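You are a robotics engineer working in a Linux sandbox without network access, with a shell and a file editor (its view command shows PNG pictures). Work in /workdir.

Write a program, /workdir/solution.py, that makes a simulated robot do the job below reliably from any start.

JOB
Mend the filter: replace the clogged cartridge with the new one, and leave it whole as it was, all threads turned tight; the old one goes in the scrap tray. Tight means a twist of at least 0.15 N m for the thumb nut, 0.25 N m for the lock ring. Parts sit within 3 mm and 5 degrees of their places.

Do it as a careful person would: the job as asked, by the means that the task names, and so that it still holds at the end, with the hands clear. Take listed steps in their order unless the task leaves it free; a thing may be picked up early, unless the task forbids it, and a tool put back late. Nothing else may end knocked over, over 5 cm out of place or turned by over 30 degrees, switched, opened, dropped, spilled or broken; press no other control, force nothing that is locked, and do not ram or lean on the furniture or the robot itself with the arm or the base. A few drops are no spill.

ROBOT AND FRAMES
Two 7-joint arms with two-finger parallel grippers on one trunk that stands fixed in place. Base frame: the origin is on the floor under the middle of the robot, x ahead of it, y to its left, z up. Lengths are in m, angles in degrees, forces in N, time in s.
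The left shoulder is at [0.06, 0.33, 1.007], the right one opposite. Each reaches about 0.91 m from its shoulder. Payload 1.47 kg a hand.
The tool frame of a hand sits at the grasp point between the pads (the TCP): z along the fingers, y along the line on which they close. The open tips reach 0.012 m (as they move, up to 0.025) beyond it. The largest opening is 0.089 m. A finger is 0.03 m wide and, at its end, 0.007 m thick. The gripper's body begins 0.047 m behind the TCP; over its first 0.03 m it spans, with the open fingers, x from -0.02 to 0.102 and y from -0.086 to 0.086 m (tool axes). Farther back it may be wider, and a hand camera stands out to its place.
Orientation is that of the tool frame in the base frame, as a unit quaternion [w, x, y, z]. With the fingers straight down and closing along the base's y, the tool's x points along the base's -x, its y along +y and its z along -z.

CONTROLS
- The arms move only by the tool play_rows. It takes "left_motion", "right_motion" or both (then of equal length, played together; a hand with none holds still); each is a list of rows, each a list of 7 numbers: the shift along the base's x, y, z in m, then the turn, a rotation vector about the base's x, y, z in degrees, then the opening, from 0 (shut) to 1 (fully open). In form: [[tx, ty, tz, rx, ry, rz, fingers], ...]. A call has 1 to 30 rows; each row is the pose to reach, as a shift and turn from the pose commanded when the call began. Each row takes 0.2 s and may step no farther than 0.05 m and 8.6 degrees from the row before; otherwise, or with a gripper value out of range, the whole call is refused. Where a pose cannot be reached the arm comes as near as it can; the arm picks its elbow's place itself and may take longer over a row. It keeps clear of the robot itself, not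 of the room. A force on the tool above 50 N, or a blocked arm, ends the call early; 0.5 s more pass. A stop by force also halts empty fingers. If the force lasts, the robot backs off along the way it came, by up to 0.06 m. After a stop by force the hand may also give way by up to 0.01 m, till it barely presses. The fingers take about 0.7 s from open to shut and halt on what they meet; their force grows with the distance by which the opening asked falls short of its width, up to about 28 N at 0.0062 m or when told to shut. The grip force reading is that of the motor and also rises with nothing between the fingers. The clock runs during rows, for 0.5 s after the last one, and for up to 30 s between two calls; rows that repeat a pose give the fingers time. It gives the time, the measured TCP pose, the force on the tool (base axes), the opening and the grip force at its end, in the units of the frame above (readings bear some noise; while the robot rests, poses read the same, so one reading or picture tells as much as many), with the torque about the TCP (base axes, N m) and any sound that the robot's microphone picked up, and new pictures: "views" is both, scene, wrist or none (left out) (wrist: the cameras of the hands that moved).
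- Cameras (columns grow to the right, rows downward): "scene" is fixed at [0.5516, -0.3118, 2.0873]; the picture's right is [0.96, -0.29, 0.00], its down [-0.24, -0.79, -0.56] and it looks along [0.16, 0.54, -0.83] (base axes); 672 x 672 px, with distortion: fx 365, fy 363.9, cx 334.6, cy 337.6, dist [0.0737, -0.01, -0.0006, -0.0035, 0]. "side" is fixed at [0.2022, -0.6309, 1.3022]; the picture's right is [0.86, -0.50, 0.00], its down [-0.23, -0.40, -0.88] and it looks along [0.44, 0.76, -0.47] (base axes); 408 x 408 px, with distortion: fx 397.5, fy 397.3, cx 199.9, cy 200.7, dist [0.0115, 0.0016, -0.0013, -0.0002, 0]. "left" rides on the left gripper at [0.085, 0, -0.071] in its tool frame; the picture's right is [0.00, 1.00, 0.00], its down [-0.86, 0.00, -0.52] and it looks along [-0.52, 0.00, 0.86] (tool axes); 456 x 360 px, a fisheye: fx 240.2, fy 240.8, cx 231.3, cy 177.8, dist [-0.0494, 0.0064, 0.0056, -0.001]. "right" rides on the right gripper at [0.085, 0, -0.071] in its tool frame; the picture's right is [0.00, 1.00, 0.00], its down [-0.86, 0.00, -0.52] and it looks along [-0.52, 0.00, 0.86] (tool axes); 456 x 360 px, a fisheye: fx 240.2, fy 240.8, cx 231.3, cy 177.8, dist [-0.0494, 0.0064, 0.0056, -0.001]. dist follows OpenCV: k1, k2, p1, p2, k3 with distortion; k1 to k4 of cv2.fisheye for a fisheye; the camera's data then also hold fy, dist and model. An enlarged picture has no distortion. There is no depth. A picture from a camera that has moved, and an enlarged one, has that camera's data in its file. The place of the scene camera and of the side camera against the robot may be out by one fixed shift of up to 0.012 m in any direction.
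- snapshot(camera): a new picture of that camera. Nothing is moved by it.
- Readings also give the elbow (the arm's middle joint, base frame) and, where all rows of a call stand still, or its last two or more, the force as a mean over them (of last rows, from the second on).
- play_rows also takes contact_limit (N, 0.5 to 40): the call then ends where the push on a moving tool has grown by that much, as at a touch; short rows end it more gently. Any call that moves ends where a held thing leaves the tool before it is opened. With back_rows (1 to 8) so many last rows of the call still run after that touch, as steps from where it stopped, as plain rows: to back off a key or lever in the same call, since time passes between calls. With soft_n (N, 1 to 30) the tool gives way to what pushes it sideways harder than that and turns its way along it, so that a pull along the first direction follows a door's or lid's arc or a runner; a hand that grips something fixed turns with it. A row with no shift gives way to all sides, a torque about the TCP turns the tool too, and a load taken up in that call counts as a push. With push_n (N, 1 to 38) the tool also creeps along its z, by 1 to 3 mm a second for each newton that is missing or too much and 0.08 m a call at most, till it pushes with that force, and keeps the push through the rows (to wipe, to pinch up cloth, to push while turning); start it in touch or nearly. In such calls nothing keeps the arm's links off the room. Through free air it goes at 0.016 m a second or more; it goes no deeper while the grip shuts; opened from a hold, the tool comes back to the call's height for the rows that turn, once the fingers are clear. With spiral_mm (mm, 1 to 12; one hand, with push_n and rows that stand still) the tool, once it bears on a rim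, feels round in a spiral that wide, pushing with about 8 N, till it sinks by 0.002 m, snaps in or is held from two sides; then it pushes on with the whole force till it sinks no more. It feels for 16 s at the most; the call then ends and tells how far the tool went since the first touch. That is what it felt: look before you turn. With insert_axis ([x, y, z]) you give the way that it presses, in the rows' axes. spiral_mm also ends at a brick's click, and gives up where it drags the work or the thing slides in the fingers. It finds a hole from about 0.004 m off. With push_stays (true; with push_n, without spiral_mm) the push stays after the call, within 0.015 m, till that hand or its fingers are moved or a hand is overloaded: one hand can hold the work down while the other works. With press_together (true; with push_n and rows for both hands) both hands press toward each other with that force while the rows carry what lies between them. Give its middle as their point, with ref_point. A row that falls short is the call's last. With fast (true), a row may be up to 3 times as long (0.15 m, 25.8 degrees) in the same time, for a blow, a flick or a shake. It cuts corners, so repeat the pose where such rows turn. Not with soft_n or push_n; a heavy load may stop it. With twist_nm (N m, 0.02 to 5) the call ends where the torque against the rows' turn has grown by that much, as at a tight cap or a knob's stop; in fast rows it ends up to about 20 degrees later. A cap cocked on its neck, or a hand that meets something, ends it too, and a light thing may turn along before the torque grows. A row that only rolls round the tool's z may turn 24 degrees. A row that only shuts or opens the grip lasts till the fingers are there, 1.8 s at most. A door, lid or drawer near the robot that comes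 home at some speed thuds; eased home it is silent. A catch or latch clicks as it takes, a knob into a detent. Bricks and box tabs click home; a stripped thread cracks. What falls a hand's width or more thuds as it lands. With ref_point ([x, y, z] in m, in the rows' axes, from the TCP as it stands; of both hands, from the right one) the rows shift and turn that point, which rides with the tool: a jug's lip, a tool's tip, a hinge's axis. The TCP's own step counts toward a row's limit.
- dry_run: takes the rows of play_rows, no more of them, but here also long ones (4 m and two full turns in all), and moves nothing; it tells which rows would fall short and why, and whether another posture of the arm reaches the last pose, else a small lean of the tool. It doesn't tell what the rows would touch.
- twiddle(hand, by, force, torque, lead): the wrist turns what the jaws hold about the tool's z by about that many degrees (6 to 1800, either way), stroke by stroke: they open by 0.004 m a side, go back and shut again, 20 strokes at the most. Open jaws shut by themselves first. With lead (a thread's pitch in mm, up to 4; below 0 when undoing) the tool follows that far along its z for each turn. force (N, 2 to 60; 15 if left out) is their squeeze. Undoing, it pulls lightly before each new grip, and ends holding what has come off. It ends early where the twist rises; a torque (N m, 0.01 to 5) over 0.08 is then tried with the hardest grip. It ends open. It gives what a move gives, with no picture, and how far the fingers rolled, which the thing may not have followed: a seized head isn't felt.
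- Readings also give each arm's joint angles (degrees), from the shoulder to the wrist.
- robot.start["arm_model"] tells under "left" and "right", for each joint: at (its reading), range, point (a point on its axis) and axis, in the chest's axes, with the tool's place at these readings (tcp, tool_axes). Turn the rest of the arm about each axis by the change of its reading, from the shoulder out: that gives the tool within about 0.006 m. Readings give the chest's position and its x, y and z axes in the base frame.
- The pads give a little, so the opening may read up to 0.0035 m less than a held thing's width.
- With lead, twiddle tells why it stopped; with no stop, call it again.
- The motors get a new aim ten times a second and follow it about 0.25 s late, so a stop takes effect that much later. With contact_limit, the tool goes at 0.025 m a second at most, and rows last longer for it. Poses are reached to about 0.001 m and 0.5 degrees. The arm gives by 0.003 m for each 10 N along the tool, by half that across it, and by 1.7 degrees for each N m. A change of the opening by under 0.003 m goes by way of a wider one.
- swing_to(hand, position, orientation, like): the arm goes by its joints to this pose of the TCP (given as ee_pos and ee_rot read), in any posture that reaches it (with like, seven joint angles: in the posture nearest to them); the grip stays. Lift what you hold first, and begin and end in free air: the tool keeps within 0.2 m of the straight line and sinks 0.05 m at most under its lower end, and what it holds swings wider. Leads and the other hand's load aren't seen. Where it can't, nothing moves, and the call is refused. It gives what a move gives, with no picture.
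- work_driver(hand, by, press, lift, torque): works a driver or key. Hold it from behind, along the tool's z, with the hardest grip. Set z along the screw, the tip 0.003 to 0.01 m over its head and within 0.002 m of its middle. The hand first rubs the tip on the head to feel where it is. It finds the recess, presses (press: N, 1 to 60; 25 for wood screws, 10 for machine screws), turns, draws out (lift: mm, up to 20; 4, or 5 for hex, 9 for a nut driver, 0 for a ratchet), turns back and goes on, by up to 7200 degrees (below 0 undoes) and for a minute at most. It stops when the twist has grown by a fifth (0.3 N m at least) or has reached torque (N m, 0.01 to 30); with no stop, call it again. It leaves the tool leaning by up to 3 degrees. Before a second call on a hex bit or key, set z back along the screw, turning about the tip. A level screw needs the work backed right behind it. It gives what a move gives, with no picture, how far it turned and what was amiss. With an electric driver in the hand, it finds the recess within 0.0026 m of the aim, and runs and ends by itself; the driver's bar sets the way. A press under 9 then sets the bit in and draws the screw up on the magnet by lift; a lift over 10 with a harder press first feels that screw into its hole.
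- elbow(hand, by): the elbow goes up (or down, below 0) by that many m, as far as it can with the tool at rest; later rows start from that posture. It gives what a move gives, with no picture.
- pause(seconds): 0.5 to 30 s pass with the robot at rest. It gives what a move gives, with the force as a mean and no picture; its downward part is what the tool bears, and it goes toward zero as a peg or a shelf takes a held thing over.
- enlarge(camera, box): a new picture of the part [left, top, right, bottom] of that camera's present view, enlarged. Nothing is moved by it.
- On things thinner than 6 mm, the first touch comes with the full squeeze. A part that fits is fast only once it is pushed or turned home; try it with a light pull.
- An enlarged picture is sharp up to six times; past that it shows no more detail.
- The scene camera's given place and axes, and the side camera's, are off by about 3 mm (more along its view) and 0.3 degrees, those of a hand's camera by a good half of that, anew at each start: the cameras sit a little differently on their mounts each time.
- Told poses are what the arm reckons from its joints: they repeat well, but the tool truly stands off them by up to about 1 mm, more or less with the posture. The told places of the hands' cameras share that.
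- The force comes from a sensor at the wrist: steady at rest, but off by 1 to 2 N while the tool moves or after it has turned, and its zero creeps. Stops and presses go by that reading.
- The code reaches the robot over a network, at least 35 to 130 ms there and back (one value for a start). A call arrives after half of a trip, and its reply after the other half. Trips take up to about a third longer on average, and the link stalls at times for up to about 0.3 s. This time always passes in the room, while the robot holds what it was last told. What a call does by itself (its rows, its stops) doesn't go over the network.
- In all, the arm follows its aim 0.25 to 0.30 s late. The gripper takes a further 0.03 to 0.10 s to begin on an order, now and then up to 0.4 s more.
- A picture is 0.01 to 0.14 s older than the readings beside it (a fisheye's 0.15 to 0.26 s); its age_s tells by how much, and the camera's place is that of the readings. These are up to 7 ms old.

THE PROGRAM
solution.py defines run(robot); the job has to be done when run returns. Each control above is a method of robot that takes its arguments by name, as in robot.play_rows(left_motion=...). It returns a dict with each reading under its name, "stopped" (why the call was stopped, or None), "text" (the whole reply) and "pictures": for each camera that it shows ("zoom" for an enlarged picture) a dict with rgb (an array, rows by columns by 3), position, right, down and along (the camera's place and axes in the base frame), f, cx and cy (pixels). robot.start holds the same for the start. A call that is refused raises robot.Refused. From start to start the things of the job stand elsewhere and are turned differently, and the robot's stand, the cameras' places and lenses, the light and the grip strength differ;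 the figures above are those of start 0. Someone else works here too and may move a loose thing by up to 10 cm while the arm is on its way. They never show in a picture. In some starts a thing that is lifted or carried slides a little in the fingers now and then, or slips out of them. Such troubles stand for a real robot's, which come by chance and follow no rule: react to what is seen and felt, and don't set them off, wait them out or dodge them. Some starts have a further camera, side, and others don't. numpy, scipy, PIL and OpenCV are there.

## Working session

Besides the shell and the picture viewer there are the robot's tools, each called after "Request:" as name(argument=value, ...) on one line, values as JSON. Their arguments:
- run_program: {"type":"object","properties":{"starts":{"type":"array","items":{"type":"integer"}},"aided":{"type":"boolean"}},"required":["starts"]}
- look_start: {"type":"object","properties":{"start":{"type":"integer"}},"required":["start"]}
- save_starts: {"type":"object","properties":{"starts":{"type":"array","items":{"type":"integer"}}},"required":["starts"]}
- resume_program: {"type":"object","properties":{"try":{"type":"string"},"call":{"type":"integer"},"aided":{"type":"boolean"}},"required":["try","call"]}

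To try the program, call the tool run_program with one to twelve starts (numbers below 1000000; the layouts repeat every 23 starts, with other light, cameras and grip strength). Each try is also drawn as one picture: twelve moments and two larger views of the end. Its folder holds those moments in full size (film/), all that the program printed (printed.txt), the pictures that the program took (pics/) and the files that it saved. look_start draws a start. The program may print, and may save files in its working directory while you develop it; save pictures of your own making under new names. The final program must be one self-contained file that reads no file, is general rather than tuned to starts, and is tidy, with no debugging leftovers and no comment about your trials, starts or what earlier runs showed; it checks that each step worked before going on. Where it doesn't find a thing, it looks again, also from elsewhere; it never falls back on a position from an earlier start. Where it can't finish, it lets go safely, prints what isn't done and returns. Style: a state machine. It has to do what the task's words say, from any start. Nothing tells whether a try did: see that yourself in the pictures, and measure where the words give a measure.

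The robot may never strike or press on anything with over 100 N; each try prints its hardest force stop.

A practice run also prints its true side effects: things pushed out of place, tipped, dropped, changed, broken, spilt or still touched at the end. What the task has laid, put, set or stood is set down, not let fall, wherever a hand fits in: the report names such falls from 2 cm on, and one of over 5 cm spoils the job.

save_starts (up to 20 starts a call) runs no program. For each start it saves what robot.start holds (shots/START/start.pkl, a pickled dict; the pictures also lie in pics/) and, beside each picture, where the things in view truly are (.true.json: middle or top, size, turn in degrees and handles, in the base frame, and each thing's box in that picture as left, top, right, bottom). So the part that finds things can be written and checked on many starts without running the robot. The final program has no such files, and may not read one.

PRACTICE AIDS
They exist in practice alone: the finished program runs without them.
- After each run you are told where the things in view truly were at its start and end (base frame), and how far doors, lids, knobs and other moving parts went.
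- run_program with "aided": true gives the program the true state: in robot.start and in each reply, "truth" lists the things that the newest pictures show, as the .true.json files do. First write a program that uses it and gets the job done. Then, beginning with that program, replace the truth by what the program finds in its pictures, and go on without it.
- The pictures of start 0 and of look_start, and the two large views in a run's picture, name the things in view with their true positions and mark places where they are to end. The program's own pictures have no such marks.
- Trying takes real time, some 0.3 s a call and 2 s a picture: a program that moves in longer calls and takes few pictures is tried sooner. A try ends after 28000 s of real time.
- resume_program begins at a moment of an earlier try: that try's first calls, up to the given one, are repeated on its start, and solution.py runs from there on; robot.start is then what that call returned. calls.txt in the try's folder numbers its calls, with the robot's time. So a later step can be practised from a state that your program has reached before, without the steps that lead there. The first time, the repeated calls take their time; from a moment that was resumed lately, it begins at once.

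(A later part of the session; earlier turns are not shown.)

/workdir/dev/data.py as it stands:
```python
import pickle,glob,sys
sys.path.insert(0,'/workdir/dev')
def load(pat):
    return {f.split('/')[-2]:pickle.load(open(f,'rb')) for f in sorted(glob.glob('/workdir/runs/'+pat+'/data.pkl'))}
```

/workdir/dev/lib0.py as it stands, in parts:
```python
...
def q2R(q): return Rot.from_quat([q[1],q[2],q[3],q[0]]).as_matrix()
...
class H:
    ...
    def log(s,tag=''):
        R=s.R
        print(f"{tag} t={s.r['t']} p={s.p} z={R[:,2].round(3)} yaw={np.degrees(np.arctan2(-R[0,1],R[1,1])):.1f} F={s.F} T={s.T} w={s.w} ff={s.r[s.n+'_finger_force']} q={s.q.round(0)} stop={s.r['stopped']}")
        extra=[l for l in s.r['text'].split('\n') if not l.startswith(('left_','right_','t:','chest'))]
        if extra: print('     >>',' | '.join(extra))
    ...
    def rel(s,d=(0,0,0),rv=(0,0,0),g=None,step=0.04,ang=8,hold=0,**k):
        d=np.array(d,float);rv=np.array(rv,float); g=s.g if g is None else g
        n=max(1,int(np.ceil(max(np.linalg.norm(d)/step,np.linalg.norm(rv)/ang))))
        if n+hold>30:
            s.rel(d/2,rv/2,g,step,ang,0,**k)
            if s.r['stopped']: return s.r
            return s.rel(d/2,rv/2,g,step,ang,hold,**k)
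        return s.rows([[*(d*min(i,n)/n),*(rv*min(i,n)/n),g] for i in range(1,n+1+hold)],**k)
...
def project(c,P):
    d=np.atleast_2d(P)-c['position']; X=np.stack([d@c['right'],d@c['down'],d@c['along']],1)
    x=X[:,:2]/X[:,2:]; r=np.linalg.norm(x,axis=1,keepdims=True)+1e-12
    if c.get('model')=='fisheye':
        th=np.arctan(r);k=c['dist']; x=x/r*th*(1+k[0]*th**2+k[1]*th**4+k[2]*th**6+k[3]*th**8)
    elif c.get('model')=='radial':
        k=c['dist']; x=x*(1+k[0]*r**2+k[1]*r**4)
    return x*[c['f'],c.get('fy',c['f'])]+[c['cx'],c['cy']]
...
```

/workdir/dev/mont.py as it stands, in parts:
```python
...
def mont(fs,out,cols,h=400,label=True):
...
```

View /workdir/v/a.jpg

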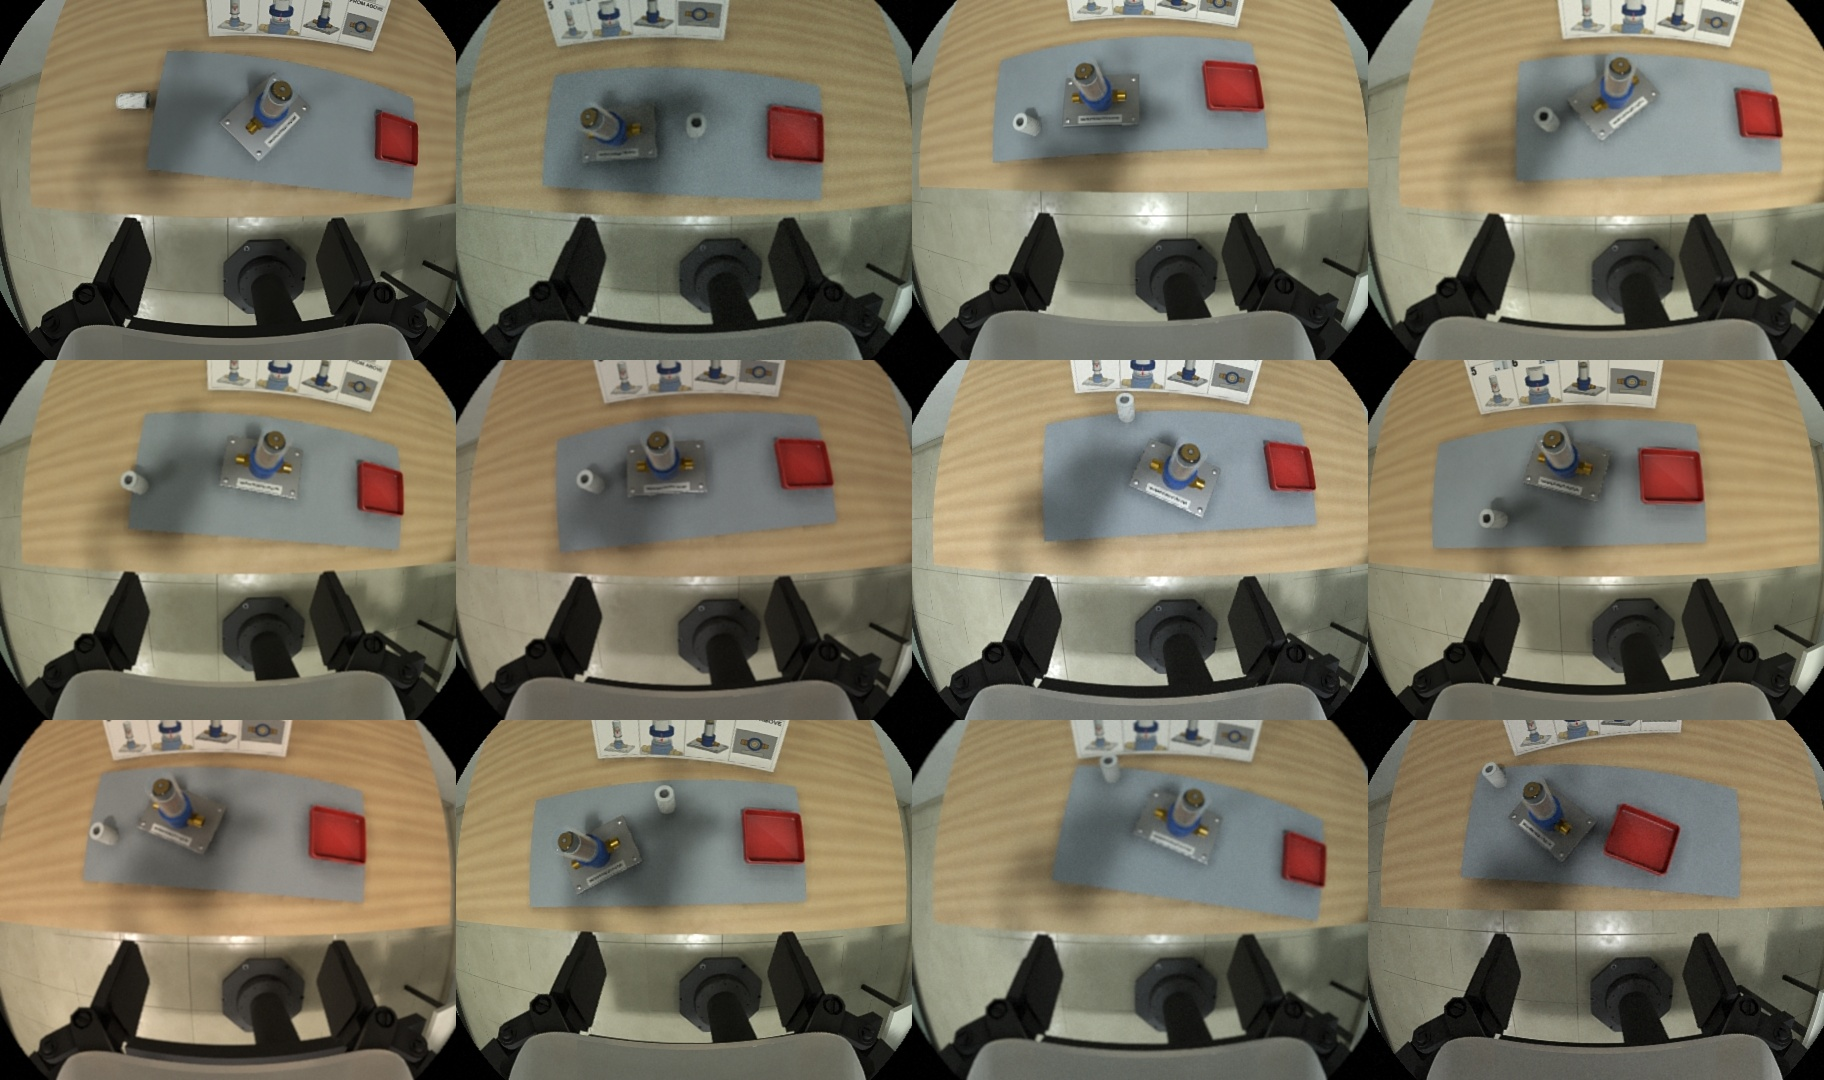

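View /workdir/v/b.jpg

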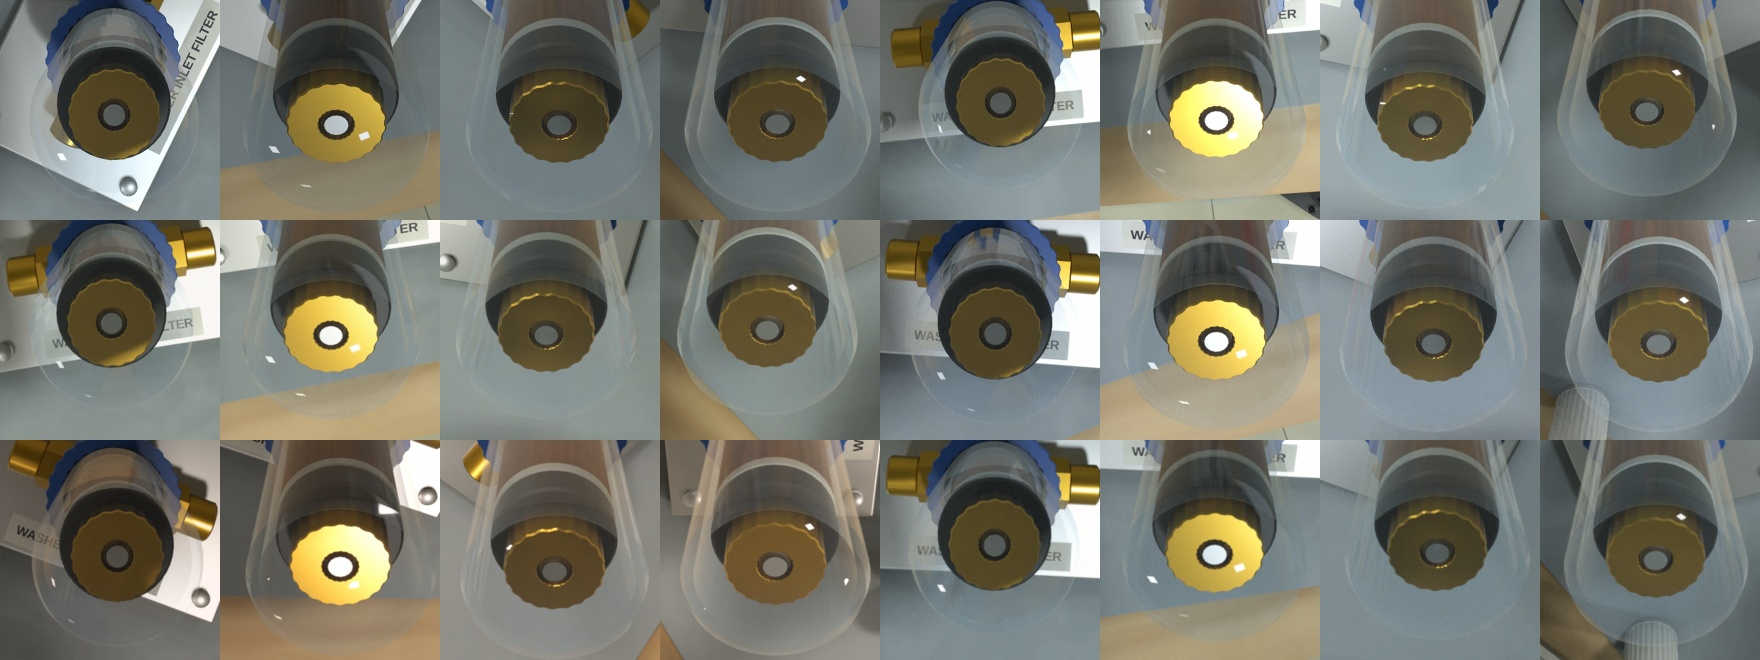

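```bash
cd /workdir/dev
cat > t1.py <<'EOF'
from data import *; from lib0 import *
D=load('010_*')
def px(c,P,r=1):
    u,v=project(c,P)[0]; u=int(round(u));v=int(round(v)); return np.median(c['rgb'][v-r:v+r+1,u-r:u+r+1].reshape(-1,3),0)+4.
def f(c): l=np.log(c); return np.array([l[0]-l[2],l[1]-(l[0]+l[2])/2,l.mean()])
for k,d in D.items():
    e=d[0]; c=e['cam']; T={t['name']:t for t in e['truth']}; B=np.array(T['filter board']['centre'])
    pts=[px(c,B+[x,y,0.005]) for x in np.linspace(-.1,.1,9) for y in np.linspace(-.18,.28,15)]
    m=np.median([f(p) for p in pts],0)
    N=np.array(T['new cartridge']['centre']); F=np.array(T['filter head']['centre'])*[1,1,0]; dirc=(c['position']-F)*[1,1,0]; dirc/=np.linalg.norm(dirc)
    dn=(c['position']-N)*[1,1,0]; dn/=np.linalg.norm(dn); y=np.radians(T['filter head']['yaw']); ax=np.array([np.cos(y),np.sin(y),0])
    S={'wood':B+[0,0.42,0],'new':N+dn*0.016+[0,0,.015],'ring':F+dirc*0.029+[0,0,.812],'tray':np.array(T['filter scrap']['top']),'brass':F+0.044*ax+[0,0,.788],'old':F+dirc*0.016+[0,0,.85]}
    print(k[-2:],m.round(2),*[f"{n}{(f(px(c,P,0 if n=='brass' else 1))-m).round(2)}" for n,P in S.items()])
EOF
python3 t1.py
cat > t2.py <<'EOF'
import pickle; from lib0 import *; from mont import mont
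ims=[]
for i,cam,hand in [(6,'scene','left'),(0,'side','left'),(1,'side','right'),(22,'side','right')]:
    s=pickle.load(open(f'../shots/{i}/start.pkl','rb')); c=s['pictures'][cam]; p=np.array(s[hand+'_ee_pos']); R=q2R(s[hand+'_ee_rot'])
    u,v=project(c,p+R@[0,0,-0.1])[0]; sc=np.linalg.norm(project(c,p+R@[0,0,-0.25])[0]-[u,v]); k=250/sc
    M=np.array([[k,0,250-k*u],[0,k,250-k*v]]); im=cv2.warpAffine(c['rgb'][...,::-1].copy(),M,(500,500),flags=cv2.INTER_CUBIC)
    for z in np.arange(-0.24,0.03,0.02):
        for t in np.arange(-0.1,0.11,0.02):
            q=project(c,p+R@([t,0,z] if cam!='side' or i==0 else [0,t,z]))[0]@M[:,:2].T+M[:,2]
            cv2.circle(im,tuple(int(x) for x in q),2 if abs(t)<1e-6 or abs(z)<1e-6 or abs(z+0.1)<1e-6 else 1,(0,0,255),-1)
    ims.append(im)
mont(ims,'/workdir/v/a.jpg',4,500)
EOF
python3 t2.py
```

```text
23 [-0.09  0.04  4.78] wood[ 0.51  0.05 -0.01] new[ 0.1  -0.    0.45] ring[-0.68 -0.12 -0.58] tray[ 1.35 -0.55 -0.59] brass[ 0.84  0.16 -0.68] old[ 0.3  -0.01 -0.19]
24 [-0.12  0.06  4.67] wood[0.51 0.06 0.17] new[0.1  0.01 0.21] ring[-0.81 -0.05 -0.87] tray[ 1.16 -0.52 -0.35] brass[ 2.46  0.89 -1.39] old[ 0.24 -0.02 -0.35]
25 [-0.11  0.04  4.94] wood[ 0.55  0.05 -0.01] new[0.11 0.01 0.12] ring[-0.84 -0.08 -0.77] tray[ 1.26 -0.53 -0.48] brass[ 2.69  0.97 -1.36] old[ 0.34 -0.02 -0.31]
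26 [-0.06  0.04  5.03] wood[ 0.54  0.06 -0.09] new[ 0.09  0.01 -0.33] ring[-0.73 -0.09 -0.58] tray[ 1.35 -0.54 -0.62] brass[ 0.86  0.18 -0.52] old[ 0.24 -0.02 -0.33]
27 [-0.02  0.05  4.84] wood[0.48 0.05 0.13] new[0.12 0.01 0.01] ring[-0.77 -0.1  -0.4 ] tray[ 1.34 -0.54 -0.56] brass[ 0.7   0.13 -0.01] old[ 0.31 -0.01 -0.17]
28 [-0.03  0.02  4.68] wood[0.54 0.05 0.12] new[ 0.1   0.02 -0.05] ring[-0.43 -0.09 -0.64] tray[ 1.34 -0.56 -0.54] brass[ 2.2   0.73 -1.27] old[ 0.24 -0.   -0.21]
30 [-0.12  0.02  4.97] wood[0.54 0.05 0.1 ] new[0.08 0.   0.3 ] ring[-0.67 -0.08 -0.37] tray[ 1.34 -0.56 -0.58] brass[ 0.99  0.25 -0.31] old[ 0.27 -0.02 -0.14]
32 [-0.03  0.04  4.81] wood[0.51 0.06 0.09] new[ 0.13  0.01 -0.12] ring[-0.78 -0.08 -0.98] tray[ 1.25 -0.52 -0.45] brass[ 1.84  0.57 -1.14] old[ 0.24 -0.01 -0.27]
33 [0.07 0.02 4.81] wood[0.53 0.06 0.11] new[0.08 0.01 0.16] ring[-0.81 -0.09 -0.83] tray[ 1.31 -0.54 -0.49] brass[ 1.43  0.43 -0.58] old[ 0.32 -0.03 -0.33]
39 [-0.04  0.05  4.77] wood[0.49 0.05 0.23] new[0.1  0.01 0.11] ring[-0.95 -0.04 -0.86] tray[ 1.28 -0.54 -0.44] brass[ 1.13  0.34 -0.33] old[ 0.31 -0.02 -0.39]
41 [-0.12  0.04  4.82] wood[0.51 0.05 0.08] new[ 0.09 -0.01  0.15] ring[-0.67 -0.1  -0.47] tray[ 1.34 -0.59 -0.58] brass[0.7  0.14 0.1 ] old[ 0.26 -0.03 -0.27]
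44 [-0.08  0.02  4.61] wood[0.51 0.06 0.18] new[0.1  0.01 0.35] ring[-0.83 -0.08 -0.88] tray[ 1.25 -0.54 -0.37] brass[ 1.79  0.57 -0.92] old[ 0.25 -0.04 -0.23]
```

View /workdir/v/a.jpg

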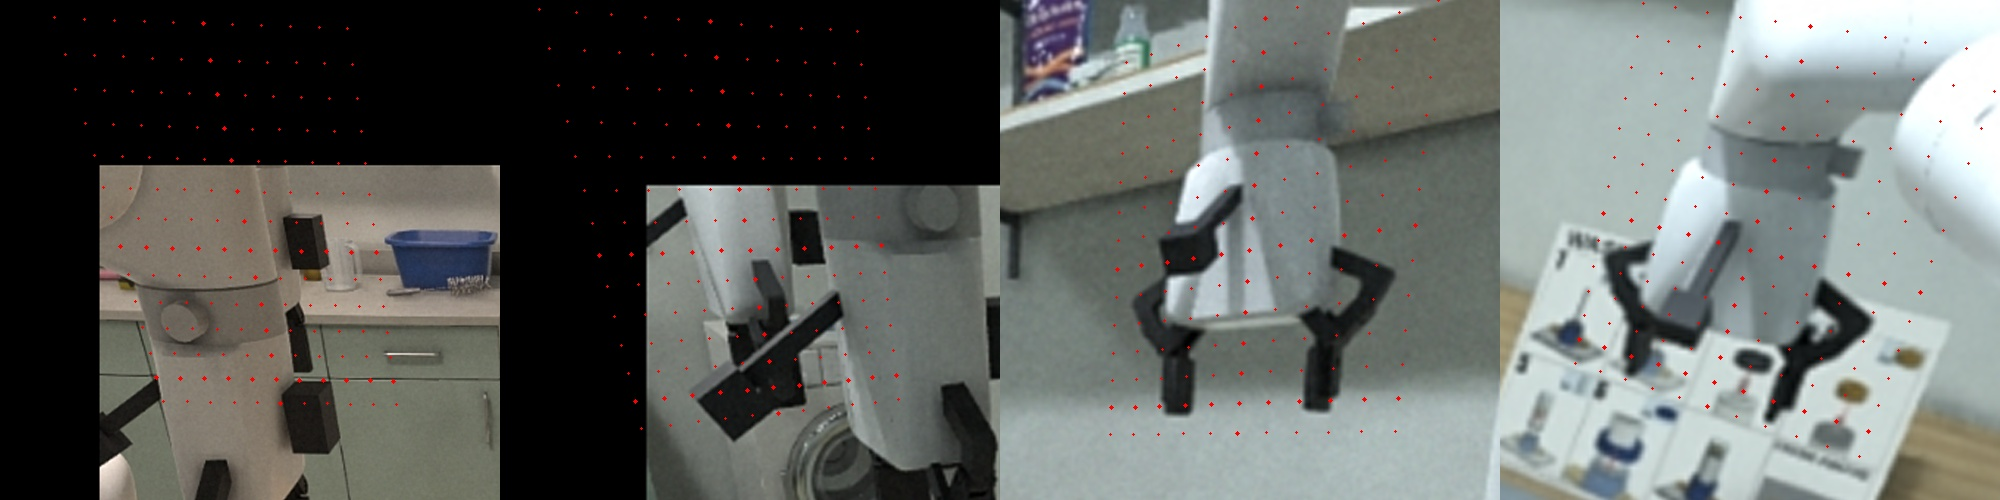

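```bash
cd /workdir/dev
cat > p1_base.py <<'EOF'
"""Replace the cartridge of the washer inlet filter.

The lock ring is undone with a grip from the side; dome and ring, thumb nut and end disc are
parked on the bench; the clogged cartridge goes to the scrap tray; then the filter is built up
again round the new cartridge and both threads are tightened by the wrist's torque reading.
Everything is found with the hand cameras. Lengths are in metres and angles in degrees.
"""
from dataclasses import dataclass, replace
from functools import cached_property, lru_cache
from itertools import product

import cv2
import numpy as np
from scipy.optimize import least_squares
from scipy.spatial import cKDTree
from scipy.spatial.transform import Rotation

UP = np.array([0.0, 0.0, 1.0])


@dataclass(frozen=True)
class Kind:
    """A round part: its size, its colour and how high its middle sits above the mat when fitted."""
    name: str
    radius: float
    length: float
    bore: float
    colour: str
    seat: float


RING = Kind("lock ring", 0.0290, 0.019, 0.0235, "blue", 0.0615)
DOME = Kind("dome", 0.0225, 0.111, 0.0, "clear", 0.1175)
NUT = Kind("thumb nut", 0.0122, 0.012, 0.0042, "brass", 0.155)
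DISC = Kind("end disc", 0.0168, 0.010, 0.0050, "black", 0.144)
OLD = Kind("clogged cartridge", 0.0172, 0.072, 0.0088, "brown", 0.103)
NEW = replace(OLD, name="new cartridge", colour="white")
ROD = Kind("rod", 0.0029, 0.0, 0.0, "steel", 0.161)


@dataclass
class Part:
    """Where a round part is: its middle and the direction of its upper end."""
    kind: Kind
    centre: np.ndarray
    axis: np.ndarray
    score: float = 0.0

    @property
    def tilt(self):
        return np.degrees(np.arccos(np.clip(self.axis[2], -1, 1)))

    def point(self, along):
        """The point of the axis between the lower (-1) and the upper (+1) end."""
        return self.centre + self.axis * along * self.kind.length / 2


def unit(vector):
    return vector / np.linalg.norm(vector)


def direction(heading):
    return np.array([np.cos(np.radians(heading)), np.sin(np.radians(heading)), 0.0])


def heading_of(vector):
    return np.degrees(np.arctan2(vector[1], vector[0]))


def wrap(angle):
    return (angle + 180) % 360 - 180


def at_height(point, z):
    return np.array([point[0], point[1], z])


def gap(a, b):
    """The distance of two points as seen from above."""
    return np.hypot(a[0] - b[0], a[1] - b[1])


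def across(axis):
    """Two unit vectors at right angles to the axis and to each other."""
    first = unit(np.cross(axis, [1.0, 0.0, 0.0] if abs(axis[2]) > 0.7 else UP))
    return first, np.cross(axis, first)
EOF
cat > p2_vision.py <<'EOF'


# ---------------------------------------------------------------------------------------------
# Pictures and the fitting of round parts to their edges
# ---------------------------------------------------------------------------------------------

class Picture:
    """A hand camera's picture; mount holds the camera's shift and turn from its told place."""

    def __init__(self, data, mount):
        self.data = data
        self.rgb = np.asarray(data["rgb"], np.float32)
        self.remount(mount)

    def remount(self, mount):
        axes = np.array([self.data[key] for key in ("right", "down", "along")], float)
        self.origin = np.array(self.data["position"], float) + mount[:3] @ axes
        self.axes = Rotation.from_rotvec(mount[3:]).as_matrix() @ axes

    def project(self, points):
        local = (np.asarray(points) - self.origin) @ self.axes.T
        flat = local[..., :2] / np.maximum(local[..., 2:], 1e-3)
        if self.data.get("model") == "fisheye":
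            radius = np.linalg.norm(flat, axis=-1, keepdims=True) + 1e-12
            angle = np.arctan(radius)
            flat = flat / radius * angle * np.polyval([*self.data["dist"][::-1], 1], angle ** 2)
        return flat * [self.data["f"], self.data.get("fy", self.data["f"])] + [self.data["cx"], self.data["cy"]]

    def scale(self, point):
        """Pixels for a millimetre at that point."""
        side = across(unit(point - self.origin))
        return np.mean([np.linalg.norm(self.project(point + 0.001 * s) - self.project(point)) for s in side])

    def inside(self, pixels):
        height, width = self.rgb.shape[:2]
        return ((pixels > 2) & (pixels < [width - 3, height - 3])).all(axis=-1)

    def sample(self, image, points):
        """The values of an image of this picture's size at a 2-D array of points in the room."""
        return cv2.remap(image, self.project(points).astype(np.float32), None, cv2.INTER_LINEAR)

    @cached_property
    def tones(self):
        """Warmth, greenness and brightness, on log scales, so that light shifts them evenly."""
        red, green, blue = np.log(cv2.GaussianBlur(self.rgb, (0, 0), 1.0) + 4).transpose(2, 0, 1)
        return np.dstack([red - blue, green - (red + blue) / 2, (red + green + blue) / 3])

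    @cached_property
    def edges(self):
        """Edge points finer than a pixel, the angles of their normals and their strengths (0 to 1)."""
        red, green, blue = cv2.GaussianBlur(self.rgb, (0, 0), 1.2).transpose(2, 0, 1)
        light = (red + green + blue) / 3
        layers = np.dstack([light, 0.8 * (red - blue), 0.8 * (green - (red + blue) / 2)])
        gx, gy = (cv2.Sobel(layers, cv2.CV_32F, *order) / 8 for order in ((1, 0), (0, 1)))
        xx, xy, yy = (gx * gx).sum(2), (gx * gy).sum(2), (gy * gy).sum(2)
        angle = np.arctan2(2 * xy, xx - yy) / 2
        size = np.sqrt((xx + yy + np.hypot(xx - yy, 2 * xy)) / 2)
        normal = np.dstack([np.cos(angle), np.sin(angle)])
        grid = np.dstack(np.indices(size.shape)[::-1]).astype(np.float32)
        ahead, behind = (cv2.remap(size, grid + s * normal, None, cv2.INTER_LINEAR) for s in (1, -1))
        noise = np.percentile(size, 30)
        keep = (size >= ahead) & (size > behind) & (size > 2.5 * noise)
        shift = (behind - ahead)[keep] / (2 * (ahead + behind - 2 * size)[keep])
        strength = size[keep] / (size[keep] + 2 * noise + 0.008 * light[keep])
        return grid[keep] + shift[:, None] * normal[keep], angle[keep], strength


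class EdgeMatcher:
    """Finds the nearest edge of like direction in one picture; distances are in mm at the part."""

    def __init__(self, picture, near):
        self.picture = picture
        self.scale = picture.scale(near)
        self.pixels, angles, strengths = picture.edges
        self.tree = cKDTree(self.keys(self.pixels, angles, 1 - strengths))

    def keys(self, pixels, angles, weakness):
        columns = np.broadcast_arrays(pixels[..., 0] / self.scale, pixels[..., 1] / self.scale,
                                      np.cos(2 * angles), np.sin(2 * angles), 1.2 * weakness)
        return np.stack(columns, axis=-1)

    def normals(self, points, tangents):
        along = self.picture.project(points + 1e-4 * tangents) - self.picture.project(points)
        return np.arctan2(along[:, 0], -along[:, 1])

    def agreement(self, points, angles, spread):
        """How well outline points (any array of them) lie on edges, each from 0 to 1."""
        distance, _ = self.tree.query(self.keys(self.picture.project(points), angles, 0.0),
                                      distance_upper_bound=3 * spread)
        return np.exp(-0.5 * (distance / spread) ** 2)

    def pairs(self, points, tangents, spread):
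        """For each outline point: the edge point, the outline's normal and the pair's weight."""
        pixels, angles = self.picture.project(points), self.normals(points, tangents)
        distance, index = self.tree.query(self.keys(pixels, angles, 0.0))
        normal = np.stack([np.cos(angles), np.sin(angles)], axis=1)
        miss = ((self.pixels[index] - pixels) * normal).sum(1) / self.scale
        weight = np.exp(-0.5 * (miss / spread) ** 2 - 0.5 * (distance / (spread + 0.6)) ** 2)
        return self.pixels[index], normal, weight * self.picture.inside(pixels)


def outline(part, eye):
    """Points and tangents of the rims and flanks of a part that are seen from the eye."""
    kind, (first, second) = part.kind, across(part.axis)
    turns = np.linspace(0, 2 * np.pi, 48, endpoint=False)[:, None]
    outward = np.cos(turns) * first + np.sin(turns) * second
    round_about = np.cross(part.axis, outward)
    sight = eye - part.centre
    points, tangents = [], []
    for end in (1, -1):
        facing = end * sight @ part.axis > kind.length / 2
        seen = np.ones(len(turns), bool) if facing else outward @ sight > kind.radius
        points.append(part.point(end) + kind.radius * outward[seen])
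        tangents.append(round_about[seen])
        if facing and kind.bore:
            points.append(part.point(end) + kind.bore * outward)
            tangents.append(round_about)
    sideways = sight - (sight @ part.axis) * part.axis
    cosine = kind.radius / np.linalg.norm(sideways)
    if cosine < 0.8 and kind.length:
        steps = np.linspace(-0.9, 0.9, int(kind.length / 0.003))[:, None]
        for side in (1, -1):
            flank = cosine * unit(sideways) + side * np.sqrt(1 - cosine ** 2) * np.cross(part.axis, unit(sideways))
            points.append(part.point(steps) + kind.radius * flank)
            tangents.append(np.tile(part.axis, (len(steps), 1)))
    return np.vstack(points), np.vstack(tangents)


def polish(part, matchers, shifts, turns=()):
    """Pull a part's outline onto the edges.

    Each of shifts (m) and turns (rotation vectors, degrees) is a way in which the part may differ
    from the given pose, with the length of that difference which would be no surprise.
    """
    ways = np.array([[*s, 0, 0, 0] for s in shifts] + [[0, 0, 0, *np.radians(t)] for t in turns], float)

    def moved(amounts):
        change = amounts @ ways
        return Part(part.kind, part.centre + change[:3], Rotation.from_rotvec(change[3:]).apply(part.axis))

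    amounts = np.zeros(len(ways))
    for spread in (1.5, 1.2, 1.0, 0.8, 0.6, 0.5, 0.4, 0.35, 0.35, 0.35):
        now = moved(amounts)
        lhs, rhs = np.eye(len(ways)), -amounts
        for matcher in matchers:
            points, tangents = outline(now, matcher.picture.origin)
            targets, normals, weights = matcher.pairs(points, tangents, spread)
            pixels = matcher.picture.project(points)
            nudged = points + 0.01 * (ways[:, None, :3] + np.cross(ways[:, None, 3:], points - now.centre))
            slopes = ((matcher.picture.project(nudged) - pixels) * normals).sum(2) / (0.01 * matcher.scale)
            misses = ((targets - pixels) * normals).sum(1) / matcher.scale
            lhs = lhs + 2 * (slopes * weights) @ slopes.T
            rhs = rhs + 2 * (slopes * weights) @ misses
        amounts = amounts + np.linalg.solve(lhs, rhs)
    result = moved(amounts)
    result.score = np.mean([m.pairs(*outline(result, m.picture.origin), 0.4)[2].mean() for m in matchers])
    return result


def scan(guesses, matcher, offsets, keep=4):
    """The best few of the guessed poses, each tried at all the offsets."""
    ranked = []
    for guess in guesses:
        points, tangents = (a[::2] for a in outline(guess, matcher.picture.origin))
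        scores = matcher.agreement(points + offsets[:, None], matcher.normals(points, tangents), 1.2).mean(1)
        for _ in range(keep):
            best = np.argmax(scores)
            ranked.append(Part(guess.kind, guess.centre + offsets[best], guess.axis, scores[best]))
            scores[np.linalg.norm(offsets - offsets[best], axis=1) < 0.003] = 0
    return sorted(ranked, key=lambda part: -part.score)[:keep]


def lattice(first, second, reach, step=0.0015):
    """Offsets in the plane of two unit vectors, out to the reach."""
    marks = np.arange(-int(reach / step), int(reach / step) + 1) * step
    return np.array([a * first + b * second for a, b in product(marks, marks) if np.hypot(a, b) <= reach])
EOF
cat > t3.py <<'EOF'
exec(open('p1_base.py').read()+open('p2_vision.py').read())
from data import *; from mont import mont
import time
np.set_printoptions(precision=2,suppress=True,linewidth=200)
X,Y=np.eye(3)[:2]
def draw(pic,parts,col=(0,255,0)):
    im=pic.rgb[...,::-1].astype(np.uint8).copy()
    for part in parts:
        for u,v in pic.project(outline(part,pic.origin)[0]): cv2.circle(im,(int(u*4+.5),int(v*4+.5)),4,col,-1,shift=2)
    return im
def calibrate(pics,tips):
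    pix=[p.project(t) for p,t in zip(pics,tips)]; sc=[p.scale(t) for p,t in zip(pics,tips)]; z=tips[0][2]
    def res(v):
        out=[v[2:5]/0.002,v[5:]/np.radians(0.2)]
        for p,u,s in zip(pics,pix,sc):
            p.remount(v[2:]); out.append((p.project([v[0],v[1],z])-u)/s/0.15)
        return np.concatenate(out)
    r=least_squares(res,np.r_[np.mean(tips,0)[:2],np.zeros(6)],x_scale=0.001); return r.x,res(r.x)[6:]*0.15
if __name__=='__main__':
  D=load('010_*'); ims=[]; M={}
  for k,d in D.items():
    T={t['name']:t for t in d[0]['truth']}; F=np.array(T['filter head']['centre'])*[1,1,0]
    pics=[Picture(e['cam'],np.zeros(6)) for e in d if e['tag']=='cal']; tips=[]; sc=[]; t0=time.time()
    for p in pics:
        g=Part(NUT,F+[0,0,.904],UP); m=EdgeMatcher(p,g.centre)
        c=max((polish(h,[m],[.003*X,.003*Y,.003*UP]) for h in scan([g],m,lattice(X,Y,.012))),key=lambda q:q.score)
        top=c.point(1); top=top+(top-p.origin)*(0.910-top[2])/(top-p.origin)[2]
        r=polish(Part(ROD,top,UP),[m],[.0005*X,.0005*Y]); tips.append(r.centre); sc+=[c.score,r.score,1000*np.linalg.norm(r.centre-top)]
        if len(ims)<16: ims.append(draw(p,[c,r]))
    v,res=calibrate(pics,tips); M[k]=v
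    print(k[-2:],'tip err',(v[:2]-F[:2])*1000,'mount',v[2:5]*1000,np.degrees(v[5:]),'rms',res.std().round(2),np.array(sc),round(time.time()-t0,1))
  pickle.dump(M,open('mounts.pkl','wb'))
  mont(ims,'/workdir/v/a.jpg',8,240)
EOF
python3 t3.py
```

```text
23 tip err [0.51 0.27] mount [-1.33 -0.44  2.77] [-0.05  0.02  0.04] rms 0.15 [0.84 0.94 0.05 0.73 0.93 0.05 0.81 0.93 0.24 0.81 0.93 0.21] 0.5
24 tip err [-0.52  0.68] mount [ 0.23 -1.54 -5.59] [ 0.06  0.1  -0.36] rms 0.33 [0.83 0.95 0.06 0.71 0.95 0.09 0.8  0.95 0.32 0.81 0.96 0.27] 0.5
25 tip err [-0.9  -2.62] mount [ 0.53 -0.1  -6.39] [ 0.08  0.   -0.15] rms 0.22 [0.85 0.98 0.05 0.74 0.98 0.11 0.84 0.99 0.33 0.83 0.99 0.32] 0.5
26 tip err [-0.55 -0.36] mount [ 0.96  0.88 -0.49] [-0.01 -0.06  0.26] rms 0.4 [0.82 0.92 0.09 0.7  0.91 0.05 0.81 0.96 0.28 0.81 0.96 0.21] 0.5
27 tip err [-0.95 -1.24] mount [0.69 1.77 0.02] [ 0.02 -0.08  0.14] rms 0.19 [0.84 0.98 0.02 0.73 0.99 0.05 0.83 0.98 0.32 0.82 0.99 0.31] 0.5
28 tip err [-0.93  0.13] mount [ 2.68 -0.52 -1.  ] [-0.    0.02 -0.3 ] rms 0.3 [0.84 0.96 0.05 0.73 0.95 0.02 0.82 0.96 0.35 0.83 0.97 0.29] 0.5
30 tip err [0.01 0.01] mount [-1.15 -0.01  2.41] [-0.02  0.01  0.03] rms 0.27 [0.82 0.9  0.08 0.7  0.92 0.1  0.81 0.92 0.28 0.81 0.94 0.22] 0.4
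32 tip err [-0.64  0.03] mount [-1.04 -1.52  0.93] [-0.05  0.01  0.07] rms 0.06 [0.85 0.96 0.05 0.74 0.95 0.13 0.81 0.96 0.25 0.83 0.96 0.3 ] 0.5
33 tip err [-0.19 -0.05] mount [-1.13 -1.03  4.65] [-0.09  0.03 -0.05] rms 0.23 [0.83 0.89 0.03 0.71 0.85 0.07 0.77 0.88 0.12 0.81 0.88 0.25] 0.5
39 tip err [-0.09 -1.25] mount [ 0.32  1.87 -0.69] [ 0.06  0.07 -0.25] rms 0.23 [0.85 0.98 0.08 0.7  0.99 0.12 0.81 0.98 0.32 0.83 0.98 0.27] 0.5
41 tip err [-0.03  1.03] mount [-0.96  1.58  2.42] [-0.01  0.09 -0.25] rms 0.27 [0.84 0.91 0.03 0.71 0.95 0.04 0.8  0.96 0.39 0.82 0.96 0.31] 0.4
44 tip err [-0.74 -0.26] mount [-1.62  1.48  0.97] [0.02 0.02 0.06] rms 0.06 [0.83 0.96 0.03 0.69 0.98 0.11 0.8  0.97 0.33 0.82 0.98 0.27] 0.5
```

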